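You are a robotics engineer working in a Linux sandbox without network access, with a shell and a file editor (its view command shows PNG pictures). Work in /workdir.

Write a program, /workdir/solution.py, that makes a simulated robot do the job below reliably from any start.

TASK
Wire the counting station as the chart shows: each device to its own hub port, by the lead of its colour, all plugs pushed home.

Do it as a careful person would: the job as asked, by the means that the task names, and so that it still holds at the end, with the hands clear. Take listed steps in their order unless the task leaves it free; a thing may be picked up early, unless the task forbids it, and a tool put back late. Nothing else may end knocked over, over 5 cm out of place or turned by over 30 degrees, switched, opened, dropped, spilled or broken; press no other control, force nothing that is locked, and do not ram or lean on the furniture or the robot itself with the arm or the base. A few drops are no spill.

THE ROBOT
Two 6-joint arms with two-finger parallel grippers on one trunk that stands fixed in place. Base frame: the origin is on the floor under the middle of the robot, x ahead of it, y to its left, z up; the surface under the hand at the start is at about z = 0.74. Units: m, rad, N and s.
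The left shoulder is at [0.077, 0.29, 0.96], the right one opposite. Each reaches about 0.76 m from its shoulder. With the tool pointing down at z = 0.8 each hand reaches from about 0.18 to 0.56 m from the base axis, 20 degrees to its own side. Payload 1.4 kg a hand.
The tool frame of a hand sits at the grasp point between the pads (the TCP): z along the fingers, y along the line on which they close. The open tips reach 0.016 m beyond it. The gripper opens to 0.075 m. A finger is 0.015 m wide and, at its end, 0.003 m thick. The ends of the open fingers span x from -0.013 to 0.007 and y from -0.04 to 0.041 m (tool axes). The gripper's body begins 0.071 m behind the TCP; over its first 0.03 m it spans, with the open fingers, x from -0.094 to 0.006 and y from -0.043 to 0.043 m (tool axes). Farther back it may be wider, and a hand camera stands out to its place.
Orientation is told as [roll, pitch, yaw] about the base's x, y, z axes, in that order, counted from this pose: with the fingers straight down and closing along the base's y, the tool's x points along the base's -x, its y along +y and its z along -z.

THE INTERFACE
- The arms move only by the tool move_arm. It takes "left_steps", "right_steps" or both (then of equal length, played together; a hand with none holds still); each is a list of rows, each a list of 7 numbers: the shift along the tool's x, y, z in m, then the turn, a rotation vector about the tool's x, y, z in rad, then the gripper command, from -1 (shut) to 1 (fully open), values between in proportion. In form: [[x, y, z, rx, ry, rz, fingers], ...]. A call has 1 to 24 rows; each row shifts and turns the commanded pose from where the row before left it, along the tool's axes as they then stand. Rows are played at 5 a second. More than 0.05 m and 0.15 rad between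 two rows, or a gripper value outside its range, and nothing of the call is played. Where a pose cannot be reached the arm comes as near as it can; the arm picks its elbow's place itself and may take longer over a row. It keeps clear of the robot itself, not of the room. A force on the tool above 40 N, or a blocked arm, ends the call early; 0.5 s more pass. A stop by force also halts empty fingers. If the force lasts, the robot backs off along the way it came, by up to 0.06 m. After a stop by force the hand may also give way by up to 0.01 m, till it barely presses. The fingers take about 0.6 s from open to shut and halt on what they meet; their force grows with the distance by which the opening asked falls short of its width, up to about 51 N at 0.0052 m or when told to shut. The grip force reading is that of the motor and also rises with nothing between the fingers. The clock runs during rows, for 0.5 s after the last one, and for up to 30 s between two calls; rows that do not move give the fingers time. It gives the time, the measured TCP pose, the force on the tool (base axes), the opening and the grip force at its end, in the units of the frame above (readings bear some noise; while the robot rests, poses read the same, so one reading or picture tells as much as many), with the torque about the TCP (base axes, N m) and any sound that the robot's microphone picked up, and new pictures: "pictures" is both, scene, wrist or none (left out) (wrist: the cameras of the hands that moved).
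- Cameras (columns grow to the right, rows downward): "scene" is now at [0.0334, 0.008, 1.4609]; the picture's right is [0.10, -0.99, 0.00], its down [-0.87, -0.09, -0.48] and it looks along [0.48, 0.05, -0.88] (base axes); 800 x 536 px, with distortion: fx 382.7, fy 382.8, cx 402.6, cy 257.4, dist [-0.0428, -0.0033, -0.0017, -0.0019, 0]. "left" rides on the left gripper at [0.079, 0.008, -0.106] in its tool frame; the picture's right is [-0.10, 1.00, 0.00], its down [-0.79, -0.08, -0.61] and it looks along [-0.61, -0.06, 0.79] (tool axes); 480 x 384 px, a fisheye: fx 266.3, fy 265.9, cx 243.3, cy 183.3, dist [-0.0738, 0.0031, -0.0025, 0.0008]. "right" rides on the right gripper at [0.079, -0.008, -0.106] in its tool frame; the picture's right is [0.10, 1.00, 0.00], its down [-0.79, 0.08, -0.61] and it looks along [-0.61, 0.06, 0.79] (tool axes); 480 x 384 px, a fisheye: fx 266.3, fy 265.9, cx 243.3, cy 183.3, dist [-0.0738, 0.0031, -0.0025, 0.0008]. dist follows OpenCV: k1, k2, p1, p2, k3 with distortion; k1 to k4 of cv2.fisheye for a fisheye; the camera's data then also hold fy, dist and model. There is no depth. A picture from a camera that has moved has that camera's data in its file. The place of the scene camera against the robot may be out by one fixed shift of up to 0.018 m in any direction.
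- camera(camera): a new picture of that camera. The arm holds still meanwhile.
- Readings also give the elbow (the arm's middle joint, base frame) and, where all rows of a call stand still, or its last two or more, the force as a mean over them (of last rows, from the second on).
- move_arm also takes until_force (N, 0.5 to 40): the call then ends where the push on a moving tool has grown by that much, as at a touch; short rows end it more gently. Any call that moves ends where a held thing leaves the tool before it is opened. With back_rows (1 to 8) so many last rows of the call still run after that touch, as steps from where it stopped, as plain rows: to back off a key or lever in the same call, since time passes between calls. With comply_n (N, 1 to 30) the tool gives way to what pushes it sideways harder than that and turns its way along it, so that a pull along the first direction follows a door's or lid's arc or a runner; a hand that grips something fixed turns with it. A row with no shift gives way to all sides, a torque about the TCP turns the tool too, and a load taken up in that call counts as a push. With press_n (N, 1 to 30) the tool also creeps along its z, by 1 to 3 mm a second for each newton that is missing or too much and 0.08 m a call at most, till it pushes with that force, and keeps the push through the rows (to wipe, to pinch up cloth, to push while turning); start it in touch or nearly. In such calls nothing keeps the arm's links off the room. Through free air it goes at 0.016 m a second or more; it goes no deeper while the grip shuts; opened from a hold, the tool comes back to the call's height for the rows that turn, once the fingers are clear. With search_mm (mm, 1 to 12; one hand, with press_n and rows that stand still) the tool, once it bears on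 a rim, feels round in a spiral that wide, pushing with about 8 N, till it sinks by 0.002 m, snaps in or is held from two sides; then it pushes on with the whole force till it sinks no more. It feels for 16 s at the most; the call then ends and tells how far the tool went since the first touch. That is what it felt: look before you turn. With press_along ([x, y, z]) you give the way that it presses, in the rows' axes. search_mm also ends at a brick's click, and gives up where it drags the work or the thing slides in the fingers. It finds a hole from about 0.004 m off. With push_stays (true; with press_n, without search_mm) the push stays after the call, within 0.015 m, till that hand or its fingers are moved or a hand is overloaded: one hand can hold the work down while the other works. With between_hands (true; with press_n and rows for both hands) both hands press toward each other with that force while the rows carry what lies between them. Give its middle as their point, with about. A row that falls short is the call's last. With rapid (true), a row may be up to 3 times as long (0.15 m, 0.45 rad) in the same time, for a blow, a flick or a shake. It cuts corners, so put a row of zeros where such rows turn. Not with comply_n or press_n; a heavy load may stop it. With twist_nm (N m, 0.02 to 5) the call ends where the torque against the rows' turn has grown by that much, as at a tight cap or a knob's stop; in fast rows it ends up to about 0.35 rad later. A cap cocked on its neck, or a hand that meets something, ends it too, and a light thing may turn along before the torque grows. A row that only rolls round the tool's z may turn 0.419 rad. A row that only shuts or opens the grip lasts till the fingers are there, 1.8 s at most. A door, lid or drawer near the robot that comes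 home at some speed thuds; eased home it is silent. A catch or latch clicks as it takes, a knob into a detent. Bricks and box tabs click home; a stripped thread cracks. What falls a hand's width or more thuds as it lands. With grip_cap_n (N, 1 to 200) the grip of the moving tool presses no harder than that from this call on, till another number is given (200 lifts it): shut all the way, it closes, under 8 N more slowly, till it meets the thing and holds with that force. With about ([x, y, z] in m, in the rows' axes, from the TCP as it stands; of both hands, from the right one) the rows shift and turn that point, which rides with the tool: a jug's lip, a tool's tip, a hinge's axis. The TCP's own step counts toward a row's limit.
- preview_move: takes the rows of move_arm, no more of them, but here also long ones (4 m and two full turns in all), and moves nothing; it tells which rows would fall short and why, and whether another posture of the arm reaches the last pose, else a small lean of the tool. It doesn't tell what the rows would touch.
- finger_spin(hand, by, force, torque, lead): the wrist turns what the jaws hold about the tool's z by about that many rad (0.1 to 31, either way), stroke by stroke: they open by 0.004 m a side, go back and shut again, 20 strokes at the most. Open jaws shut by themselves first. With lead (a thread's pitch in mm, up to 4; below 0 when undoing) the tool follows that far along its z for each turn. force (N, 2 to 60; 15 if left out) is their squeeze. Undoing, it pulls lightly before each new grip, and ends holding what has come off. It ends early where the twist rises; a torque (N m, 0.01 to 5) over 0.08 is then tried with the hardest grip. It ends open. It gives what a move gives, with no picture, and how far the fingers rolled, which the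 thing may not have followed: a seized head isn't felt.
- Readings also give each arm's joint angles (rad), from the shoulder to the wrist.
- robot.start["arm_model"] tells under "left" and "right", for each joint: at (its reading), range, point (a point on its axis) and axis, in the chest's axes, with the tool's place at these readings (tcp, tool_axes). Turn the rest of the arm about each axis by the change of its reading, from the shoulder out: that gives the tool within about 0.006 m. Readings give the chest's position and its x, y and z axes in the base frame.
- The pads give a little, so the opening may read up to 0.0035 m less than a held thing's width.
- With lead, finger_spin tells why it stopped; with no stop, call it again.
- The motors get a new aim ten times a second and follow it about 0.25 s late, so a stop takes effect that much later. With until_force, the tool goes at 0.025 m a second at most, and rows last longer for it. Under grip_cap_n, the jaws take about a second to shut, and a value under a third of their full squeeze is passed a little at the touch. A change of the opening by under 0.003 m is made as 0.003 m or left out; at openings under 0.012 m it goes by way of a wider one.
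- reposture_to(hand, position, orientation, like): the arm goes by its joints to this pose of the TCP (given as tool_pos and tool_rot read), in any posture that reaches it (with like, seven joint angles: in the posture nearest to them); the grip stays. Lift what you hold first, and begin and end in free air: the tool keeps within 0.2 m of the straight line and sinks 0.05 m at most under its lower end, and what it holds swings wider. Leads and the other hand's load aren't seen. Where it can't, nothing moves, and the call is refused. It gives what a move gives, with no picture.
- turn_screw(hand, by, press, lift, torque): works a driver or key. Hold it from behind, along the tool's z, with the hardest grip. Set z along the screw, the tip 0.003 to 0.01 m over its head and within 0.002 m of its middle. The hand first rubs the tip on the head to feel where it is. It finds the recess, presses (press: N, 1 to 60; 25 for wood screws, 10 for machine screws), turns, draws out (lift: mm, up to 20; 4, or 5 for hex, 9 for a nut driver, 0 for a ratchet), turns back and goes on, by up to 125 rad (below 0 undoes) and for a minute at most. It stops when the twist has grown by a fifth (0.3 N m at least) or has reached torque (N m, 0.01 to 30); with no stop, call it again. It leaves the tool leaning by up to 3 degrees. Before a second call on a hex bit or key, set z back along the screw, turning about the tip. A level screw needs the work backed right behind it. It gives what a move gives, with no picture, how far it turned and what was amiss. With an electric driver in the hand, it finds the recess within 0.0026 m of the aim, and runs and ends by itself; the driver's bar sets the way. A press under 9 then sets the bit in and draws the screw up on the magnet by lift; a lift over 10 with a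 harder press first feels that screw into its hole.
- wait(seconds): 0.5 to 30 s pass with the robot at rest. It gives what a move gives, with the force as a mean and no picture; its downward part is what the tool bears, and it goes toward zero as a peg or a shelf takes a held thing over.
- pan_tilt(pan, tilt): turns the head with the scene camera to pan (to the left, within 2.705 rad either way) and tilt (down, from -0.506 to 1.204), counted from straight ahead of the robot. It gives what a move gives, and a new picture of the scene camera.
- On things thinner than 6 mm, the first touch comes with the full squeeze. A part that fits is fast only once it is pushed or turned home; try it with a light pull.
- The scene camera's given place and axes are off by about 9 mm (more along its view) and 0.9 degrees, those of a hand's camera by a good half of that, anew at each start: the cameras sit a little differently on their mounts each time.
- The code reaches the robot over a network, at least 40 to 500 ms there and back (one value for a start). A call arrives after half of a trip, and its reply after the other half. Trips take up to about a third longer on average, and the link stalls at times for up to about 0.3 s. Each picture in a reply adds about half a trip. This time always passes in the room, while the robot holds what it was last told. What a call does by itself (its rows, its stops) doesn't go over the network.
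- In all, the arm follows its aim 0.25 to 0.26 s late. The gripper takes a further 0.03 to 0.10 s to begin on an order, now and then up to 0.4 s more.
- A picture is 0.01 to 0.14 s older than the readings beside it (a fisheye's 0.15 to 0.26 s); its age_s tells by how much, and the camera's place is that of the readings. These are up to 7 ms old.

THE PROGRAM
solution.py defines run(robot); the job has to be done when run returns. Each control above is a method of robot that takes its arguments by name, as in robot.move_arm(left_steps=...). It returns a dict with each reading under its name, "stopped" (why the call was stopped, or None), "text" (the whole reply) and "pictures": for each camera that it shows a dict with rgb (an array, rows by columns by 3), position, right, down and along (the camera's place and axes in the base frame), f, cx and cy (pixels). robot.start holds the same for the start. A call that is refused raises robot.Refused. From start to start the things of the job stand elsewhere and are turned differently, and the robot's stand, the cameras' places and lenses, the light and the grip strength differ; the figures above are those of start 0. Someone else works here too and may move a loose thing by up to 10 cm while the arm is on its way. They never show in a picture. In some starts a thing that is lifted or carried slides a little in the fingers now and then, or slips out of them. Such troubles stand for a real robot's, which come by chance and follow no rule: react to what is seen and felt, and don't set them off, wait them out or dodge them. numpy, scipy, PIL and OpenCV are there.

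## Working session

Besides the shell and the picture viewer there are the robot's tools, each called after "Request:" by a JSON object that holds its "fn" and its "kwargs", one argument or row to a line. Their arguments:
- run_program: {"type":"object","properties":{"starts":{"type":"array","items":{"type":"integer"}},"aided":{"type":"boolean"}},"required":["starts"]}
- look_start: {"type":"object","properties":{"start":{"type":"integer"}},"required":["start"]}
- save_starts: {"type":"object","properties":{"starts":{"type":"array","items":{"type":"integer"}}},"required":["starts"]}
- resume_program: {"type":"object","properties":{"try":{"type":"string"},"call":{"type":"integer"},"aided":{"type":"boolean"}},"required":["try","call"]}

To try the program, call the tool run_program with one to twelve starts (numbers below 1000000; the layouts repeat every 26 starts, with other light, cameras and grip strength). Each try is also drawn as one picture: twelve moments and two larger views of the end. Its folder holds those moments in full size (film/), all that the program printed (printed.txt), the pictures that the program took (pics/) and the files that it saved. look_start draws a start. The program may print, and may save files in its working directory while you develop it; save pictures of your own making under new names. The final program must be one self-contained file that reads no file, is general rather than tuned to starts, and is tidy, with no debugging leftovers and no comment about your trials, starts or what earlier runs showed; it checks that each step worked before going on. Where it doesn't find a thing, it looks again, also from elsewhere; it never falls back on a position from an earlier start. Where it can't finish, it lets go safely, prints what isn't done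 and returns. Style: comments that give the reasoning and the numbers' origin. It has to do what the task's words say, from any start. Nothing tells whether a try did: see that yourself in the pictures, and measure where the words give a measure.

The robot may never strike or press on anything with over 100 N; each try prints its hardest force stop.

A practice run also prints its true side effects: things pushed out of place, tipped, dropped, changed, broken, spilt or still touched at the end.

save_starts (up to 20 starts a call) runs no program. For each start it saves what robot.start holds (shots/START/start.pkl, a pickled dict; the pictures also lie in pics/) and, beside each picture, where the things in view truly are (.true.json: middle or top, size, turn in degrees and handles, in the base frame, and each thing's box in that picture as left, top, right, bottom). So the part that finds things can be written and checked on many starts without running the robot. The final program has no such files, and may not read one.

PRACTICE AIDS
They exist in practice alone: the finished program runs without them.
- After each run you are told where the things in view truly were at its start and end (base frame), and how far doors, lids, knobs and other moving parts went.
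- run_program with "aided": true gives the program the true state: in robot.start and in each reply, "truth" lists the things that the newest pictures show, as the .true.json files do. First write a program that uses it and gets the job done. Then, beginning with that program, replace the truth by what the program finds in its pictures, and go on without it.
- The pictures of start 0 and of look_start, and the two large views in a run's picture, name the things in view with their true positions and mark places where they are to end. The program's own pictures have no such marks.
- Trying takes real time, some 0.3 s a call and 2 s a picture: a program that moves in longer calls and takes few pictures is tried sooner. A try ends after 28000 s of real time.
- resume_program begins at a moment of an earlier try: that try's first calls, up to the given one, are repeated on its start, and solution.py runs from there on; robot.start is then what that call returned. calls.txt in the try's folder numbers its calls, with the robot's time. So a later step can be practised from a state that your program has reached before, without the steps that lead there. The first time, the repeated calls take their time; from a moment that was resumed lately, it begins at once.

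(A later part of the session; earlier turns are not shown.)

```bash
cd /workdir; cut -c1-260 runs/006_start1/printed.txt | sed 's/stops so far.*//' | grep -v "^  look" | head -125
```

```text
  2.4 l [220.2 468.5 987. ] [ -0.1 -16.5   0.1] lag [-0.  -0.9 -1.9] F [-0.7 -0.5 -1.5] w 0.0751 
  4.5 r [ 220.1 -466.9  987.7] [  0.1 -16.5   0.1] lag [-0.1  2.5 -1.2] F [-1.1  0.8 -0.9] w 0.0751 
  8.0 l [-150.4  142.9  111.3] [  0.1 -28.2 -11.3] lag [-1.3  1.7  1.3] F [-0.   0.7 -0.3] w 0.0751 
  10.2 l [-139.6  217.9   61.8] [  0.3 -31.7 -52. ] lag [ 1.  -0.8  1.8] F [-0.8 -0.3  1.1] w 0.0751 
  13.7 l [-147.6    1.9   62. ] [ -0.3 -23.1  46.2] lag [1.3 1.  2. ] F [-0.3  0.6 -0.3] w 0.0751 
  15.9 l [-110.2   58.8  107.5] [ 0.1 -6.   0.1] lag [ 0.7 -0.4 -2.5] F [-0.9 -0.1 -0.4] w 0.0751 
  17.6 l [-65.6  48.6  54.4] [ -1.  -37.2   1.3] lag [ 3.1 -2.8  4.5] F [ 0.1  0.3 -0.2] w 0.0751 
tips [[[316.5, 148.0], [316.5, 147.8], [316.3, 147.2]], [[171.5, 159.7], [171.7, 159.6], [171.6, 159.5]]] [[316.4510846  147.70224374]
 [171.60012062 159.60017464]]
[ 0.45  0.    0.08 -0.12  0.6   3.67  0.    1.04  0.01  5.07  5.7   0.04  0.13] [ 0.2 -0.3  4.4 -5.3 -2.5 -0.3 -1.5  4.3  4.1  1.9  0.9 -9.1]
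  21.1 l [-240.3  507.5  252.5] [ -0.9 -16.3   3.9] lag [-1.7 -0.9 -0.8] F [-1.2 -0.  -0.6] w 0.0751 
  23.6 r [-150.1 -143.9  110.8] [  0.2 -28.3  11.3] lag [-0.8 -2.7  0.8] F [-0.2 -0.5  0.5] w 0.0751 
  25.6 r [-141.2 -218.8   59.3] [ -0.  -31.4  51.7] lag [-0.9  0.  -0.7] F [ 0.6  0.7 -0.2] w 0.0751 
  27.5 r [-146.1 -126.8   59.6] [  2.  -27.3   7.3] lag [   0.5 -127.6    0.5] F [-1.1 -1.  -0.4] w 0.0751  right hand out of reach, approached as far as the arm can=row 6 (row 6: the arm would meet the robot's body; short by 0.003 m and 0.017 rad)
  28.9 r [-110.1  -61.4  110.8] [-0.5 -6.  -0.1] lag [-0.1 -1.4  0.8] F [0.6 0.6 0.2] w 0.0751 
  30.6 r [-67.7 -49.1  53.2] [  0.2 -37.3  -0.6] lag [2.3 0.9 3.3] F [-0.6 -0.4  1.7] w 0.0751 
tips [[[318.1, 159.8], [318.4, 160.0], [318.1, 159.8]], [[175.8, 145.5], [175.9, 145.6], [176.0, 145.2]]] [[318.18516478 159.87495475]
 [175.89852517 145.42390202]]
[-0.48  0.34 -0.08  1.14 -0.75 -4.25  0.    0.63  0.03  2.83  5.41  0.11  0.12] [ -3.2   1.6   2.6   1.2   5.7 -10.   -3.5   3.    2.7  -3.    1.5 -10.5]
  33.7 r [-234.9 -424.2  252. ] [ -0.2 -16.8   4.3] lag [-1.1  3.3 -0.2] F [-0.5  0.6 -0.3] w 0.0751 
red square plug [-0.15315143  0.13702781  0.01048147] 144.0
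  37.2 l [-101.1  153.3   33.4] [-0.2 -0.7 17.2] lag [3.4 0.1 3.4] F [-0.1 -0.4  1. ] w 0.0751 
  38.2 l [-106.9  153.9   66.5] [ 0.3 -0.2 17. ] lag [-1.5  2.1 -3.5] F [ 1.4 -0.6  0.3] w 0.0751 
  40.8 l [-152.5  135.8   33.1] [ -0.2 -17.1  68.7] lag [ 0.7 -1.2  3.1] F [-0.   1.  -0.9] w 0.0751 
  41.7 l [-153.6  135.6   67.3] [  0.3 -17.   68.5] lag [-0.4 -1.4 -2.7] F [-1.1  0.8  0.1] w 0.0751 
  46.7 l [-153.3  134.1   32.3] [  0.1 -34.3 -80.4] lag [ 0.8 -1.7  2.3] F [-0.5 -0.5  0.6] w 0.0751 
  47.7 l [-155.8  137.8   67.6] [ -0.3 -34.1 -79.9] lag [-2.6  0.8 -2.4] F [-0.2 -0.6 -0.8] w 0.0751 
  50.1 l [-151.8  139.1   70.5] [ -0.5 -34.6 -19.1] lag [ 1.   0.8 40.7] F [-0.9  0.2 -0.1] w 0.0751  left hand out of reach, approached as far as the arm can=row 9 (row 9: the arm would meet the robot's body; short by 0.0 m and 0.087 rad)
  51.0 l [-152.6  139.5   70.5] [ -0.5 -34.5 -19.3] lag [1.7 2.1 0.7] F [ 0.1  0.8 -0.5] w 0.0751  left hand out of reach, approached as far as the arm can=row 1 (row 1: the arm would meet the robot's body; short by 0.001 m and 0.122 rad)
  51.7 l [-152.1  139.2   70.7] [ -0.5 -34.6 -19.2] lag [ 4.3  2.  40.9] F [-0.4  0.5  0.2] w 0.0751  left hand out of reach, approached as far as the arm can=row 1 (row 1: the arm would meet the robot's body; short by 0.001 m and 0.122 rad)
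  52.6 l [-152.5  139.4   70.5] [ -0.5 -34.5 -19.3] lag [4.4 1.7 0.7] F [0.4 1.1 0.2] w 0.0751  left hand out of reach, approached as far as the arm can=row 1 (row 1: the arm would meet the robot's body; short by 0.001 m and 0.14 rad)
green barrel plug [-0.05991842  0.483066    0.0100548 ] 72.0
  55.0 l [-29.7 180.2  89.9] [-16.9  16.2 -29.3] lag [  53.4 -318.4   62.9] F [ 0.2 -0.2  5.4] w 0.0748 stopped in row 9 (left hand): the force on the tool passed its limit at 78 N (the readings are from after the stop); the commanded pose is now the measured 
  56.9 l [-20.8 216.2 104.5] [-29.6  -8.4 -19.5] lag [  64.1 -284.3   35.4] F [-1.8 -2.7  2.1] w 0.0745 stopped in row 7 (left hand): the force on the tool passed its limit at 42 N (the readings are from after the stop); the commanded pose is now the measured 
  60.7 l [-86.3 500.5  51.5] [  2.2 -22.3  68.3] lag [-1.5 17.5 21.6] F [ 0.7 -0.4 -0.1] w 0.0751  
  61.5 l [-89.8 484.3  65.5] [  0.9 -17.1  68.7] lag [-4.1  0.  -4.5] F [-1.6 -1.2  0.7] w 0.0751  
no
  64.5 l [-84.7 484.8  29.8] [  0.4 -34.1  -0.2] lag [-0.3  3.  -0.2] F [-0.2  0.1  0.4] w 0.0751  
  65.6 l [-89.2 485.9  64.2] [  0.3 -33.6   0.1] lag [-3.4  1.3 -5.9] F [0.7 0.2 0.3] w 0.0751  
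  67.6 l [-87.4 484.7  29.6] [  0.2 -37.1  40.2] lag [-2.4  1.6 -0.5] F [-0.8  0.2  0.8] w 0.0751  
  68.4 l [-87.  484.4  65.9] [  0.2 -37.1  40.2] lag [-1.9  1.4 -4.2] F [-0.3 -1.  -0.5] w 0.0751  
red flat plug [-0.11287128  0.11146734  0.00939875] 144.0
  71.2 l [-83.8 128.4  30.4] [ 0.2 -0.  17.5] lag [1.3 2.2 0.4] F [ 0.3 -0.1  0.3] w 0.0751  
  72.3 l [-85.4 128.5  62.4] [ 0.7  0.2 17.2] lag [-0.3  2.1 -7.6] F [-0.8  0.7 -0.3] w 0.0751  
  74.7 l [-112.7  112.8   27.8] [  0.3 -17.   68.8] lag [ 0.2  1.3 -2.2] F [0.3 0.  1.1] w 0.0751  
  75.5 l [-115.2  114.1   63.4] [  0.8 -17.2  68.5] lag [-1.5  3.6 -6.6] F [-0.2 -0.  -0.5] w 0.0751  
  80.3 l [-113.1  112.8   28.5] [ -0.2 -34.1 -79.7] lag [-0.1  1.6 -1.5] F [-0.3 -0.5  0.9] w 0.0751  
  81.2 l [-115.8  116.4   63. ] [ -0.4 -33.6 -79.7] lag [-2.9  4.9 -7.2] F [ 1.3 -0.3 -0.4] w 0.0751  
  84.4 l [-112.9  114.6   29.5] [ -0.1 -34.    0.5] lag [-1.1  1.8 -0.5] F [ 0.5 -0.2 -0.5] w 0.0751  
  85.2 l [-116.6  116.6   63.4] [  0.4 -33.6   0. ] lag [-3.7  5.1 -6.7] F [-0.2 -0.5 -0.8] w 0.0751  
  87.4 l [-113.   113.1   28.5] [  0.1 -36.8  39.9] lag [-0.2  1.6 -1.5] F [-0.4 -0.3 -0.3] w 0.0751  
  88.3 l [-114.3  114.4   62.9] [  1.  -36.7  39.4] lag [-1.4  2.9 -7. ] F [-0.2 -1.2 -0.6] w 0.0751  
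  90.5 l [-99.1  13.1  29.7] [  0.2 -34.4   0.4] lag [ 0.9  3.1 -0.3] F [ 0.2 -0.7  0.7] w 0.0305  
  91.7 l [-98.9  13.   18.5] [  0.2 -34.5   0.4] lag [ 1.2  3.  -0.5] F [ 0.9 -0.1 -0.1] w 0.0305  
  92.5 l [-98.3  12.9  16.4] [  0.1 -34.5   0.5] lag [ 1.8  2.8 -0.6] F [ 0.7 -0.6  1. ] w 0.0305  
  93.3 l [-98.7  12.4  16.1] [  0.1 -34.5   0.4] lag [1.3 2.4 1.1] F [-0.5  0.4  2.6] w 0.0305  
  94.0 l [-98.9  12.1  16. ] [  0.1 -34.5   0.4] lag [1.4 2.4 3. ] F [-1.7  1.2  2.9] w 0.0305  
  94.8 l [-98.6  12.5  15.9] [  0.1 -34.5   0.4] lag [1.1 2.2 4.9] F [-0.7  1.6  4.2] w 0.0305  
  95.6 l [-98.6  12.4  15.9] [  0.1 -34.5   0.4] lag [1.4 2.5 6.8] F [-2.2  2.5  5.2] w 0.0305  
  96.6 l [-100.7   14.5   64.2] [  0.5 -34.2   0. ] lag [-0.6  4.5 -5.9] F [-0.3 -0.2  0.3] w 0.0305  
  97.8 l [-99.9  12.4  29.8] [ -0.6 -39.7   0.8] lag [ 0.1  2.3 -0.3] F [-0.1 -1.2  0.5] w 0.0305  
  99.0 l [-101.3   12.7   16.3] [ -0.1 -39.5   0.2] lag [-1.3  2.7 -2.7] F [ 0.1 -0.3  0.1] w 0.0305  
  99.8 l [-101.6   12.6   16.1] [ -0.1 -39.5   0.2] lag [-1.6  2.6 -1. ] F [-1.7 -0.3  1.6] w 0.0305  
  100.6 l [-101.7   12.5   15.9] [  0.  -39.5   0.2] lag [-1.8  2.6  0.8] F [-2.2  2.8  3.9] w 0.0305  
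  101.4 l [-101.2   12.7   15.3] [  0.4 -39.6  -0.1] lag [-1.3  2.8  2.2] F [-3.4  2.4  5.4] w 0.0302  
  102.1 l [-101.3   12.6   15.2] [  0.4 -39.8  -0.1] lag [-1.4  2.7  4.1] F [-2.4  2.8  6.7] w 0.0305  
  102.9 l [-101.4   12.6   15.2] [  0.4 -39.8  -0.1] lag [-1.5  2.7  6. ] F [-3.6  3.2  5.9] w 0.0302  
  103.9 l [-101.4   12.5   63.9] [  0.5 -39.7  -0.2] lag [-0.8  3.  -6.1] F [ 0.3 -0.3 -0.9] w 0.0305  
  105.1 l [-138.8  112.2   66.7] [  1.  -37.5  -0.4] lag [  51.6 -147.1   -0.9] F [ 0.4 -0.6  0.5] w 0.0305  left hand out of reach, approached as far as the arm can=row 3 (row 3: the arm would meet the robot's body; short by 0.005 m and 0.0 rad) 
t: 105.1
left_tool_pos: [0.3202, 0.072, 0.806]
left_tool_rot: [0.042, -0.658, -0.072]
left_force: [0.4, -0.6, 0.5]
left_ft_torque: [0.04, 0.01, 0.03]
left_width: 0.0305
left_finger_force: 0.0
left_joint angles: [0.873, 0.283, 0.0, 2.34, 0.054, 2.058, 0.698]
left_elbow: [0.1201, 0.2281, 1.214]
left hand out of reach, approached as far as the arm can: row 3 (row 3: the arm would meet the robot's body; short by 0.005 m and 0.0 rad)
right_tool_pos: [0.2189, -0.4676, 0.9904]
right_tool_rot: [-0.011, -0.305, 0.0]
right_force: [0.1, 1.0, -0.3]
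right_ft_torque: [-0.02, -0.01, -0.01]
right_width: 0.0751
right_finger_force: 0.0
right_joint angles: [-0.833, -0.243, 0.0, 1.981, 1.187, 1.353, -0.808]
right_elbow: [0.031, -0.2678, 1.2161]
left joints allow a turn about the tool's z of: [2.967, -1.396]
chest position: [-0.0, 0.0002, 0.96]
chest axes: [[1.0, 0.0, 0.0], [0.0, 1.0, 0.0], [0.0, 0.0, 1.0]]
head pan, tilt: [-0.009, 1.072]

{'stopped': None, 'text': "left hand would fall short: row 1, 2, 3, 4, 5 (row 1: the arm would meet the robot's body; short by 0.032 m and 0.017 rad; no clear posture reaches the last pose from here; it does with the tool turned by [0.035, 0.524, 0.0] rad abou
  108.1 l [-236.7  511.   250.4] [ -1.3 -16.3   3.8] lag [ 2.2  0.9 -2.7] F [-1.  -1.  -0.7] w 0.0745  
blue jack plug [-0.10928961 -0.04456264  0.00802772] 4.0
  111.5 r [-82.6 -61.2  31.3] [ -0.3  -0.9 -17.8] lag [ 1.6 -0.5  1.3] F [0.4 1.  0. ] w 0.0751  
  112.3 r [-85.2 -61.8  65.1] [ -0.9  -0.3 -17.6] lag [-0.1 -2.4 -5. ] F [ 0.1  0.  -0.1] w 0.0751  
  114.9 r [-107.1  -43.1   31.2] [  0.3 -17.3 -69. ] lag [2.2 1.5 1.3] F [ 0.4  0.  -0.6] w 0.0751  
  115.8 r [-110.7  -44.3   65.6] [ -0.3 -17.3 -68.6] lag [-1.4  0.3 -4.5] F [-0.5 -0.3 -1.6] w 0.0751  
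  120.8 r [-108.3  -42.7   29.7] [ -0.4 -34.1  80.4] lag [ 1.9  0.7 -0.2] F [ 0.1 -0.2  0.6] w 0.0751  
  121.7 r [-109.6  -44.8   64.1] [ -0.1 -33.8  80.1] lag [-0.2 -0.2 -5.9] F [ 0.3  0.5 -1. ] w 0.0751  
  124.8 r [-104.7  -44.    29.5] [ -0.5 -34.8   0.1] lag [ 3.8  1.5 -0.4] F [-0.   0.6 -0.5] w 0.0751  
  125.9 r [-107.7  -44.5   64. ] [ -1.  -34.3   0.5] lag [ 1.7  0.2 -6.1] F [-0.6 -0.  -1.7] w 0.0751  
  127.9 r [-107.5  -43.2   29.1] [ -0.2 -37.2 -39.9] lag [ 1.8  1.3 -0.8] F [ 0.  -0.3  0. ] w 0.0751  
  128.9 r [-109.3  -45.3   65.4] [ -0.9 -37.3 -39.5] lag [-0.  -0.7 -4.7] F [ 0.5 -1.4 -1.6] w 0.0751  
yellow slim plug [-0.08283276 -0.40932973  0.00809285] 93.0
  132.0 r [ -85.  -421.5   33.6] [ -0.8  -0.5 -17.5] lag [-0.6  1.5  3.6] F [-0.1  0.3  0. ] w 0.0751  
  133.0 r [ -85.3 -422.7   68.4] [ -0.9  -0.  -17.4] lag [-0.1  1.8 -1.6] F [-0.4 -0.5 -0.7] w 0.0751  
  135.4 r [ -81.8 -410.2   33.8] [  0.6 -17.6 -69.1] lag [ 3.5 -0.2  3.9] F [-0.3 -0.8  0.4] w 0.0751  
  136.3 r [ -85.2 -408.2   68.5] [  0.1 -17.4 -68.9] lag [-0.2  1.1 -1.4] F [ 0.5  0.1 -0.5] w 0.0751  
no
  139.1 r [ -83.7 -408.3   35.8] [ -0.7 -34.5   0.1] lag [ 0.7 -0.   5.9] F [ 0.8 -0.2  0.6] w 0.0751  
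  140.1 r [ -85.8 -408.5   69.8] [ -0.4 -34.1  -0.1] lag [-0.8  0.8 -0.2] F [-0.2  1.5 -0.3] w 0.0751  
  142.4 r [ -85.3 -410.2   33.2] [  0.  -37.5 -40.3] lag [0.2 0.2 3.2] F [ 0.3 -0.5  0. ] w 0.0751  
  143.2 r [ -85.2 -409.6   69.9] [ -0.4 -37.6 -40.2] lag [-0.2 -0.2 -0.1] F [ 0.1  0.2 -1.3] w 0.0751  
blue flat plug [-0.15623058 -0.05100759  0.00811665] 4.0
  146.0 r [-104.2  -65.4   33.2] [ -0.5  -0.7 -17.4] lag [4.2 0.5 3.3] F [0.4 0.6 0.8] w 0.0751  
  146.9 r [-108.4  -66.9   66.7] [ -0.9  -0.4 -17.6] lag [ 0.2 -1.1 -3.3] F [-0.1 -0.1 -0.2] w 0.0751  
no
  150.5 r [-153.7  -51.5   30.5] [ -0.8 -34.   80.3] lag [ 2.5 -0.5  0.6] F [-0.1 -0.4 -0.5] w 0.0751  
  151.6 r [-155.8  -51.9   65.5] [ -0.3 -33.6  80.4] lag [ 0.8 -1.1 -4.5] F [0.5 0.7 0.2] w 0.0751  
  153.7 r [-153.2  -52.3   67.6] [ -0.8 -34.2  29.4] lag [ 0.9 -2.1 37.6] F [-0.1 -1.3 -1.3] w 0.0751  right hand out of reach, approached as far as the arm can=row 7 (row 7: the arm would meet the robot's body; short by 0.0 m and 0.087 rad) 
  154.5 r [-154.   -50.5   67.8] [ -0.4 -34.2  29.4] lag [ 0.9 -0.2 -2. ] F [ 0.5  0.  -0.2] w 0.0751  right hand out of reach, approached as far as the arm can=row 1 (row 1: the arm would meet the robot's body; short by 0.001 m and 0.122 rad) 
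  155.3 r [-153.5  -51.4   67.9] [ -0.7 -34.2  29.4] lag [-1.  -0.9 39. ] F [-0.2 -0.2 -0.2] w 0.0751  right hand out of reach, approached as far as the arm can=row 1 (row 1: the arm would meet the robot's body; short by 0.0 m and 0.14 rad) 
  156.2 r [-153.2  -50.9   67.8] [ -0.3 -34.3  29. ] lag [-0.3 -0.  -1. ] F [ 0.3 -0.9 -0.7] w 0.0751  right hand out of reach, approached as far as the arm can=row 1 (row 1: the arm would meet the robot's body; short by 0.001 m and 0.14 rad) 
```

View /workdir/runs/006_start1/film.png

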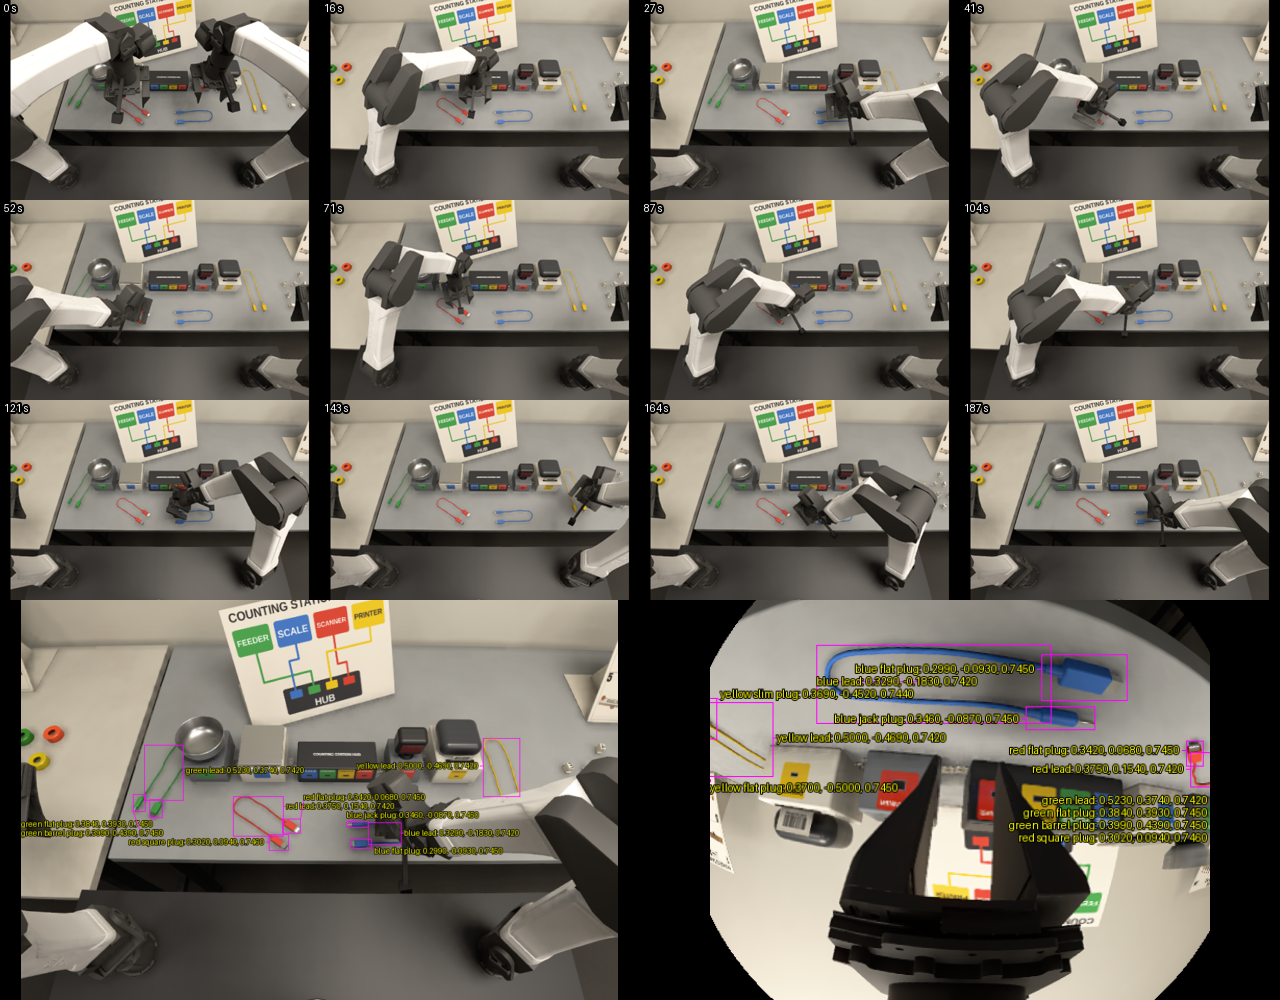

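```bash
cd /workdir; ls -la . dev runs tmp | head -120; cat dev/p1_base.py
```

```text
.:
total 36
drwxr-xr-x  8 agent agent 4096 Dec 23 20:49 .
drwxr-xr-x 22 root  root  4096 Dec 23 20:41 ..
drwxr-xr-x  3 agent agent 4096 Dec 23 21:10 dev
drwxr-xr-x  2 agent agent 4096 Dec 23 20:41 pics
drwxr-xr-x  8 agent agent 4096 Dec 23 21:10 runs
drwxr-xr-x 15 agent agent 4096 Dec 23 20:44 shots
-rw-r--r--  1 agent agent 1530 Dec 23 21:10 solution.py
drwxr-xr-x  3 agent agent 4096 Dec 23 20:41 start0
drwxr-xr-x  2 agent agent 4096 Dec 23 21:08 tmp

dev:
total 100
drwxr-xr-x 3 agent agent  4096 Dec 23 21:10 .
drwxr-xr-x 8 agent agent  4096 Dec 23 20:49 ..
drwxr-xr-x 2 agent agent  4096 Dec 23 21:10 __pycache__
-rwxr-xr-x 1 agent agent    54 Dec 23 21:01 build.sh
-rw-r--r-- 1 agent agent  2494 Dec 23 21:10 harness.py
-rw-r--r-- 1 agent agent  3848 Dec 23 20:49 lib0.py
-rw-r--r-- 1 agent agent 13732 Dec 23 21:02 p1_base.py
-rw-r--r-- 1 agent agent 14198 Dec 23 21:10 p2_arm.py
-rw-r--r-- 1 agent agent  6313 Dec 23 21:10 p3_plug.py
-rw-r--r-- 1 agent agent 34243 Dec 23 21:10 sol.py

runs:
total 32
drwxr-xr-x 8 agent agent 4096 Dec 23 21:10 .
drwxr-xr-x 8 agent agent 4096 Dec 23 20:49 ..
drwxr-xr-x 3 agent agent 4096 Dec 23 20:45 002_start1
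drwxr-xr-x 4 agent agent 4096 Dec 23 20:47 003_start0
drwxr-xr-x 4 agent agent 4096 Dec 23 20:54 004_start0
drwxr-xr-x 4 agent agent 4096 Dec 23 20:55 004_start3
drwxr-xr-x 4 agent agent 4096 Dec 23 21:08 005_start3
drwxr-xr-x 4 agent agent 4096 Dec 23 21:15 006_start1

tmp:
total 3996
drwxr-xr-x 2 agent agent    4096 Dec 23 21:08 .
drwxr-xr-x 8 agent agent    4096 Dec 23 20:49 ..
-rw-r--r-- 1 agent agent  837886 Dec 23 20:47 a.png
-rw-r--r-- 1 agent agent  797505 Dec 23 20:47 b.png
-rw-r--r-- 1 agent agent    5431 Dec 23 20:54 ba.py
-rw-r--r-- 1 agent agent    1370 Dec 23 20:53 blobs.py
-rw-r--r-- 1 agent agent     572 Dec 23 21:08 crop.py
-rw-r--r-- 1 agent agent    3406 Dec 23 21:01 gfit.py
-rw-r--r-- 1 agent agent    2307 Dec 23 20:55 kfit.py
-rw-r--r-- 1 agent agent 2405127 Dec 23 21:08 m.png
-rw-r--r-- 1 agent agent    1296 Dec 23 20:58 ortho.py
-rw-r--r-- 1 agent agent     736 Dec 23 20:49 reach.py
-rw-r--r-- 1 agent agent    1062 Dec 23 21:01 t1.py
import cv2
import numpy as np
from scipy.ndimage import map_coordinates
from scipy.spatial.transform import Rotation

# ---------------------------------------------------------------------------
# The station. Its frame lies on the table under the middle of the hub's front:
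# x runs into the devices, y to the left, z up. The devices are bolted down with
# their fronts in one plane. Sizes are measured from rectified hand pictures.
# ---------------------------------------------------------------------------
TABLE_Z = 0.74
LABEL_SIZE = (0.0397, 0.0408)   # each port sits in a label of its lead's colour
LABEL_DEPTH = 0.0005    # a label's thickness; from above, its upper edge is seen at the back
LABEL_Z = 0.040         # height of a label's middle
PORT_Z = 0.034          # height of a port's middle
PORTS = [               # name, y, the plug that it takes
    ("feeder", 0.3172, "barrel"), ("scale", 0.1806, "jack"),
    ("hub", 0.066, "flat"), ("hub", 0.022, "flat"),
    ("hub", -0.022, "flat"), ("hub", -0.066, "flat"),
    ("scanner", -0.1651, "square"), ("printer", -0.2904, "slim")]
HUES = {"red": (-28, 20), "yellow": (33, 72), "green": (88, 168), "blue": (192, 255)}


class Trouble(Exception):
    """A step did not work; the caller may try it afresh."""


# ---------------------------------------------------------------------------
# Poses: 4 x 4 matrices. A twist is a shift followed by a rotation vector.
# ---------------------------------------------------------------------------
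def turn(vector):
    return cv2.Rodrigues(np.asarray(vector, float))[0]


def rotvec(matrix):
    return Rotation.from_matrix(matrix).as_rotvec()


def pose(rotation=np.eye(3), place=(0, 0, 0)):
    out = np.eye(4)
    out[:3, :3], out[:3, 3] = rotation, place
    return out


def shift(x, y, z):
    return pose(place=(x, y, z))


def inverse(frame):
    return pose(frame[:3, :3].T, -frame[:3, :3].T @ frame[:3, 3])


def apply(frame, points):
    return np.asarray(points, float) @ frame[:3, :3].T + frame[:3, 3]


def twist_pose(twist):
    return pose(turn(twist[3:]), twist[:3])


def pose_twist(frame):
    return np.r_[frame[:3, 3], rotvec(frame[:3, :3])]


def euler(roll, pitch, yaw):
    return turn([0, 0, yaw]) @ turn([0, pitch, 0]) @ turn([roll, 0, 0])


def hand_axes(roll, pitch, yaw):
    return euler(roll, pitch, yaw) @ np.diag([-1.0, 1.0, -1.0])


def heading(frame):
    return np.arctan2(frame[1, 0], frame[0, 0])


def wrap(angle):
    return (angle + np.pi) % (2 * np.pi) - np.pi


def unit(vectors):
    return vectors / (np.linalg.norm(vectors, axis=-1, keepdims=True) + 1e-12)


# ---------------------------------------------------------------------------
# Pictures
# ---------------------------------------------------------------------------
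def sample(image, pixels):
    """Bilinear values of a one-channel image; 0 outside of it."""
    return map_coordinates(image, [pixels[..., 1], pixels[..., 0]], order=1)


class View:
    """One picture with its lens, its colour masks and its camera's pose."""

    def __init__(self, picture):
        self.lens = picture
        axes = np.array([picture["right"], picture["down"], picture["along"]]).T
        self.told = pose(Rotation.from_matrix(axes).as_matrix(), picture["position"])
        self.pose = self.told
        rgb = picture["rgb"].astype(np.float32)
        # Most of what is in view is grey, which gives the camera's colour cast.
        top, low = rgb.max(2), rgb.min(2)
        grey = rgb[(top > 60) & (top < 240) & (top - low < 0.3 * top)]
        if len(grey):
            rgb /= np.median(grey / grey.mean(1, keepdims=True), axis=0)
        self.rgb = rgb
        smooth = cv2.GaussianBlur(rgb, (0, 0), 0.6)
        hue, saturation, self.value = cv2.split(cv2.cvtColor(smooth / 255, cv2.COLOR_RGB2HSV))
        vivid = (saturation > 0.36) & (saturation * self.value > 0.085)
        self.masks = {colour: (vivid & ((hue - a) % 360 < b - a)).astype(np.float32)
                      for colour, (a, b) in HUES.items()}

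    def pixels(self, points):
        """Where points given in the camera's own frame appear."""
        lens, (x, y, z) = self.lens, np.moveaxis(np.asarray(points, float), -1, 0)
        d = lens["dist"]
        if lens["model"] == "fisheye":
            radius = np.hypot(x, y) + 1e-12
            angle = np.arctan2(radius, z)
            scale = angle * np.polyval([d[3], d[2], d[1], d[0], 1], np.minimum(angle, 1.6) ** 2) / radius
            u, v = x * scale, y * scale
        else:
            x, y = x / z, y / z
            r2 = np.minimum(x * x + y * y, 2.5)
            scale = np.polyval([d[4], d[1], d[0], 1], r2)
            u = x * scale + 2 * d[2] * x * y + d[3] * (r2 + 2 * x * x)
            v = y * scale + d[2] * (r2 + 2 * y * y) + 2 * d[3] * x * y
        return np.stack([lens["f"] * u + lens["cx"], lens["fy"] * v + lens["cy"]], -1)

    def project(self, points):
        return self.pixels(apply(inverse(self.pose), points))

    def on_level(self, pixels, height):
        """The points at that height which these pixels show."""
        lens = self.lens
        matrix = np.array([[lens["f"], 0, lens["cx"]], [0, lens["fy"], lens["cy"]], [0, 0, 1]])
        undo = cv2.fisheye.undistortPoints if lens["model"] == "fisheye" else cv2.undistortPoints
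        flat = undo(np.asarray(pixels, float).reshape(-1, 1, 2), matrix, np.array(lens["dist"], float))
        rays = np.c_[flat[:, 0], np.ones(len(flat))] @ self.pose[:3, :3].T
        return self.pose[:3, 3] + rays * (height - self.pose[2, 3]) / rays[:, 2:]

    def sees(self, pixels, margin=3):
        rows, columns = self.value.shape
        return np.all((pixels > margin) & (pixels < [columns - 1 - margin, rows - 1 - margin]), axis=-1)

    def edges(self, mask, pixels, normals, reach):
        """How far along each normal the mask ends, to a part of a pixel; NaN for no edge."""
        steps = np.arange(-reach - 1, reach + 1.01, 0.5)
        inside = sample(mask, pixels[:, None] + steps[:, None] * normals[:, None]) > 0.5
        distance = np.where(inside[:, :-1] & ~inside[:, 1:], np.abs(steps[:-1]), np.inf)
        coarse = steps[distance.argmin(1)]
        # The edge lies where the colour is half way from the inner to the outer one.
        fine = coarse[:, None] + np.arange(-2.25, 2.3, 0.25)
        line = pixels[:, None] + fine[..., None] * normals[:, None]
        colours = np.stack([sample(self.rgb[..., c], line) for c in range(3)], -1)
        contrast = colours[:, 0] - colours[:, -1]
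        power = (contrast ** 2).sum(1)
        share = ((colours - colours[:, -1:]) * contrast[:, None]).sum(2) / (power[:, None] + 1e-6)
        found = fine[:, 0] + 0.25 * (np.clip(share, 0, 1).sum(1) - 0.5)
        good = np.isfinite(distance.min(1)) & (power > 20 ** 2) & self.sees(line[:, 0]) & self.sees(line[:, -1])
        return np.where(good, found, np.nan)


def slopes(function, steps):
    """Numerical Jacobian of a function of a vector at zero, and its value there."""
    value = function(np.zeros(len(steps)))
    return np.stack([(function(row) - value) / h for row, h in zip(np.diag(steps), steps)], -1), value


TWIST_STEPS = np.array([1e-5] * 3 + [1e-4] * 3)


# ---------------------------------------------------------------------------
# The labels, as marks that tell where a camera truly is
# ---------------------------------------------------------------------------
class Station:
    def __init__(self, frame, colours):
        self.frame = frame          # in the robot's base frame, as the head camera has it
        self.colours = colours      # of the labels, in the order of PORTS
        along = np.linspace(-0.4, 0.4, 13)
        rim = [(t, s / 2, 0, s) for s in (1, -1) for t in along] + [(s / 2, t, s, 0) for s in (1, -1) for t in along]
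        rim = np.array(rim)
        self.rims = [np.c_[(rim[:, 1] + 0.5) * LABEL_DEPTH, [y, LABEL_Z] + rim[:, :2] * LABEL_SIZE]
                     for _, y, _ in PORTS]
        self.outward = np.c_[0 * rim[:, 0], rim[:, 2:]]

    def align(self, view):
        """Swing the camera until the labels fall on their colours; good to a few pixels."""
        masks = {colour: cv2.GaussianBlur(mask, (0, 0), 2) for colour, mask in view.masks.items()}
        rims = np.array(self.rims)[:, ::3]
        points = apply(inverse(view.pose), np.stack([rims - 0.006 * self.outward[::3],
                                                     rims + 0.006 * self.outward[::3]], 1))
        best = np.zeros(3)
        for spacing, count in ((0.03, (6, 6, 2)), (0.01, (3, 3, 5))):
            grid = np.stack(np.meshgrid(*[np.arange(-n, n + 1) for n in count]), -1).reshape(-1, 3)
            swings = best + grid * spacing
            pixels = view.pixels(np.einsum("lspi,nij->lsnpj", points, Rotation.from_rotvec(swings).as_matrix()))
            score = sum(sample(masks[colour], at[0]).sum(1) - 0.5 * sample(masks[colour], at[1]).sum(1)
                        for colour, at in zip(self.colours, pixels))
            best = swings[score.argmax()]
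        view.pose = view.pose @ pose(turn(best))

    def locate(self, view, doubt, hidden=None):
        """Fit view.pose to the labels' edges, given the covariance of its present value.

        Returns what the picture alone says about the pose (information matrix and
        gradient), and the number of edge points that agree.
        """
        expected, prior = view.pose, np.linalg.inv(doubt)
        spread = view.lens["f"] * np.sqrt(np.trace(doubt[:3, :3]) / 0.18 ** 2 + np.trace(doubt[3:, 3:]))
        if spread > 14:
            self.align(view)
        for reach in ((9, 6, 3, 2) if spread > 4 else (5, 3, 2)):
            points, targets, normals = [np.zeros((0, 3))], [np.zeros((0, 2))], [np.zeros((0, 2))]
            for colour, rim in zip(self.colours, self.rims):
                pixels = view.project(rim)
                if np.ptp(pixels, axis=0).min() < 7 or not view.sees(pixels).any():
                    continue
                tangent = unit(view.project(rim + 1e-3 * np.cross(self.outward, [1, 0, 0])) - pixels)
                normal = tangent[:, ::-1] * [1, -1]
                normal *= np.sign(((pixels - pixels.mean(0)) * normal).sum(1))[:, None]
                found = view.edges(view.masks[colour], pixels, normal, reach)
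                good = np.isfinite(found)
                if hidden is not None:
                    good &= sample(hidden, pixels) < 0.5
                points.append(rim[good])
                targets.append((pixels + found[:, None] * normal)[good])
                normals.append(normal[good])
            points, targets, normals = map(np.concatenate, (points, targets, normals))
            if len(points) < 20:
                view.pose = expected
                return np.zeros((6, 6)), np.zeros(6), 0
            for _ in range(3):
                jacobian, miss = slopes(lambda twist: (
                    (view.pixels(apply(inverse(view.pose @ twist_pose(twist)), points)) - targets) * normals).sum(1),
                    TWIST_STEPS)
                # Neighbouring edge points err together, so each counts as good to 0.6 px only.
                weight = 1 / (1 + (miss / (0.25 * reach)) ** 2) / 0.6 ** 2
                information, gradient = jacobian.T @ (weight[:, None] * jacobian), jacobian.T @ (weight * miss)
                step = -np.linalg.solve(information + prior,
                                        gradient + prior @ pose_twist(inverse(expected) @ view.pose))
                view.pose = view.pose @ twist_pose(step)
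        return information, gradient + information @ step, int((np.abs(miss) < 0.8).sum())


def find_station(view):
    """The station in a head picture: the row of label-sized patches with the ports' spacing."""
    patches = []
    for colour, mask in view.masks.items():
        solid = cv2.morphologyEx(cv2.morphologyEx(mask, cv2.MORPH_CLOSE, np.ones((3, 3))),
                                 cv2.MORPH_OPEN, np.ones((4, 4)))
        for outline in cv2.findContours(solid.astype(np.uint8), cv2.RETR_EXTERNAL, cv2.CHAIN_APPROX_NONE)[0]:
            points = view.on_level(outline[:, 0], TABLE_Z + LABEL_Z)[:, :2]
            if 0.025 < np.ptp(points[:, 1]) < 0.06 and np.ptp(points[:, 0]) < 0.06:
                patches.append((colour, (points.min(0) + points.max(0)) / 2))
    places = np.array([place for _, place in patches]).reshape(-1, 2)
    offsets = np.array([y for _, y, _ in PORTS])
    best = (np.inf, None, None)
    for place in places:
        for offset in offsets:
            for yaw in np.arange(-0.4, 0.41, 0.02):
                left = np.array([-np.sin(yaw), np.cos(yaw)])
                gaps = np.linalg.norm((place + np.outer(offsets - offset, left))[:, None] - places, axis=2)
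                cost = np.minimum(gaps.min(1), 0.02).sum()
                if cost < best[0]:
                    best = (cost, pose(euler(0, 0, yaw), [*(place - offset * left), TABLE_Z]), gaps)
    _, frame, gaps = best
    if frame is None or (gaps.min(1) < 0.016).sum() < 6:
        return None
    # A label's colour is the one that fills most of it, even if a lead runs across.
    view.pose = inverse(frame) @ view.told
    spots = np.stack(np.meshgrid([0], *[np.linspace(-0.012, 0.012, 7)] * 2), -1).reshape(-1, 3)
    colours = [max(HUES, key=lambda c: sample(view.masks[c], view.project(spots + [0, y, LABEL_Z])).sum())
               for y in offsets]
    if not sorted(colours[2:6]) == sorted(colours[:2] + colours[6:]) == sorted(HUES):
        return None
    station = Station(frame, colours)
    station.locate(view, HEAD_DOUBT)
    return station


HEAD_DOUBT = np.diag([0.01] * 3 + [0.012] * 3) ** 2    # the head camera's told pose: about 1 cm and 0.7 degrees
```

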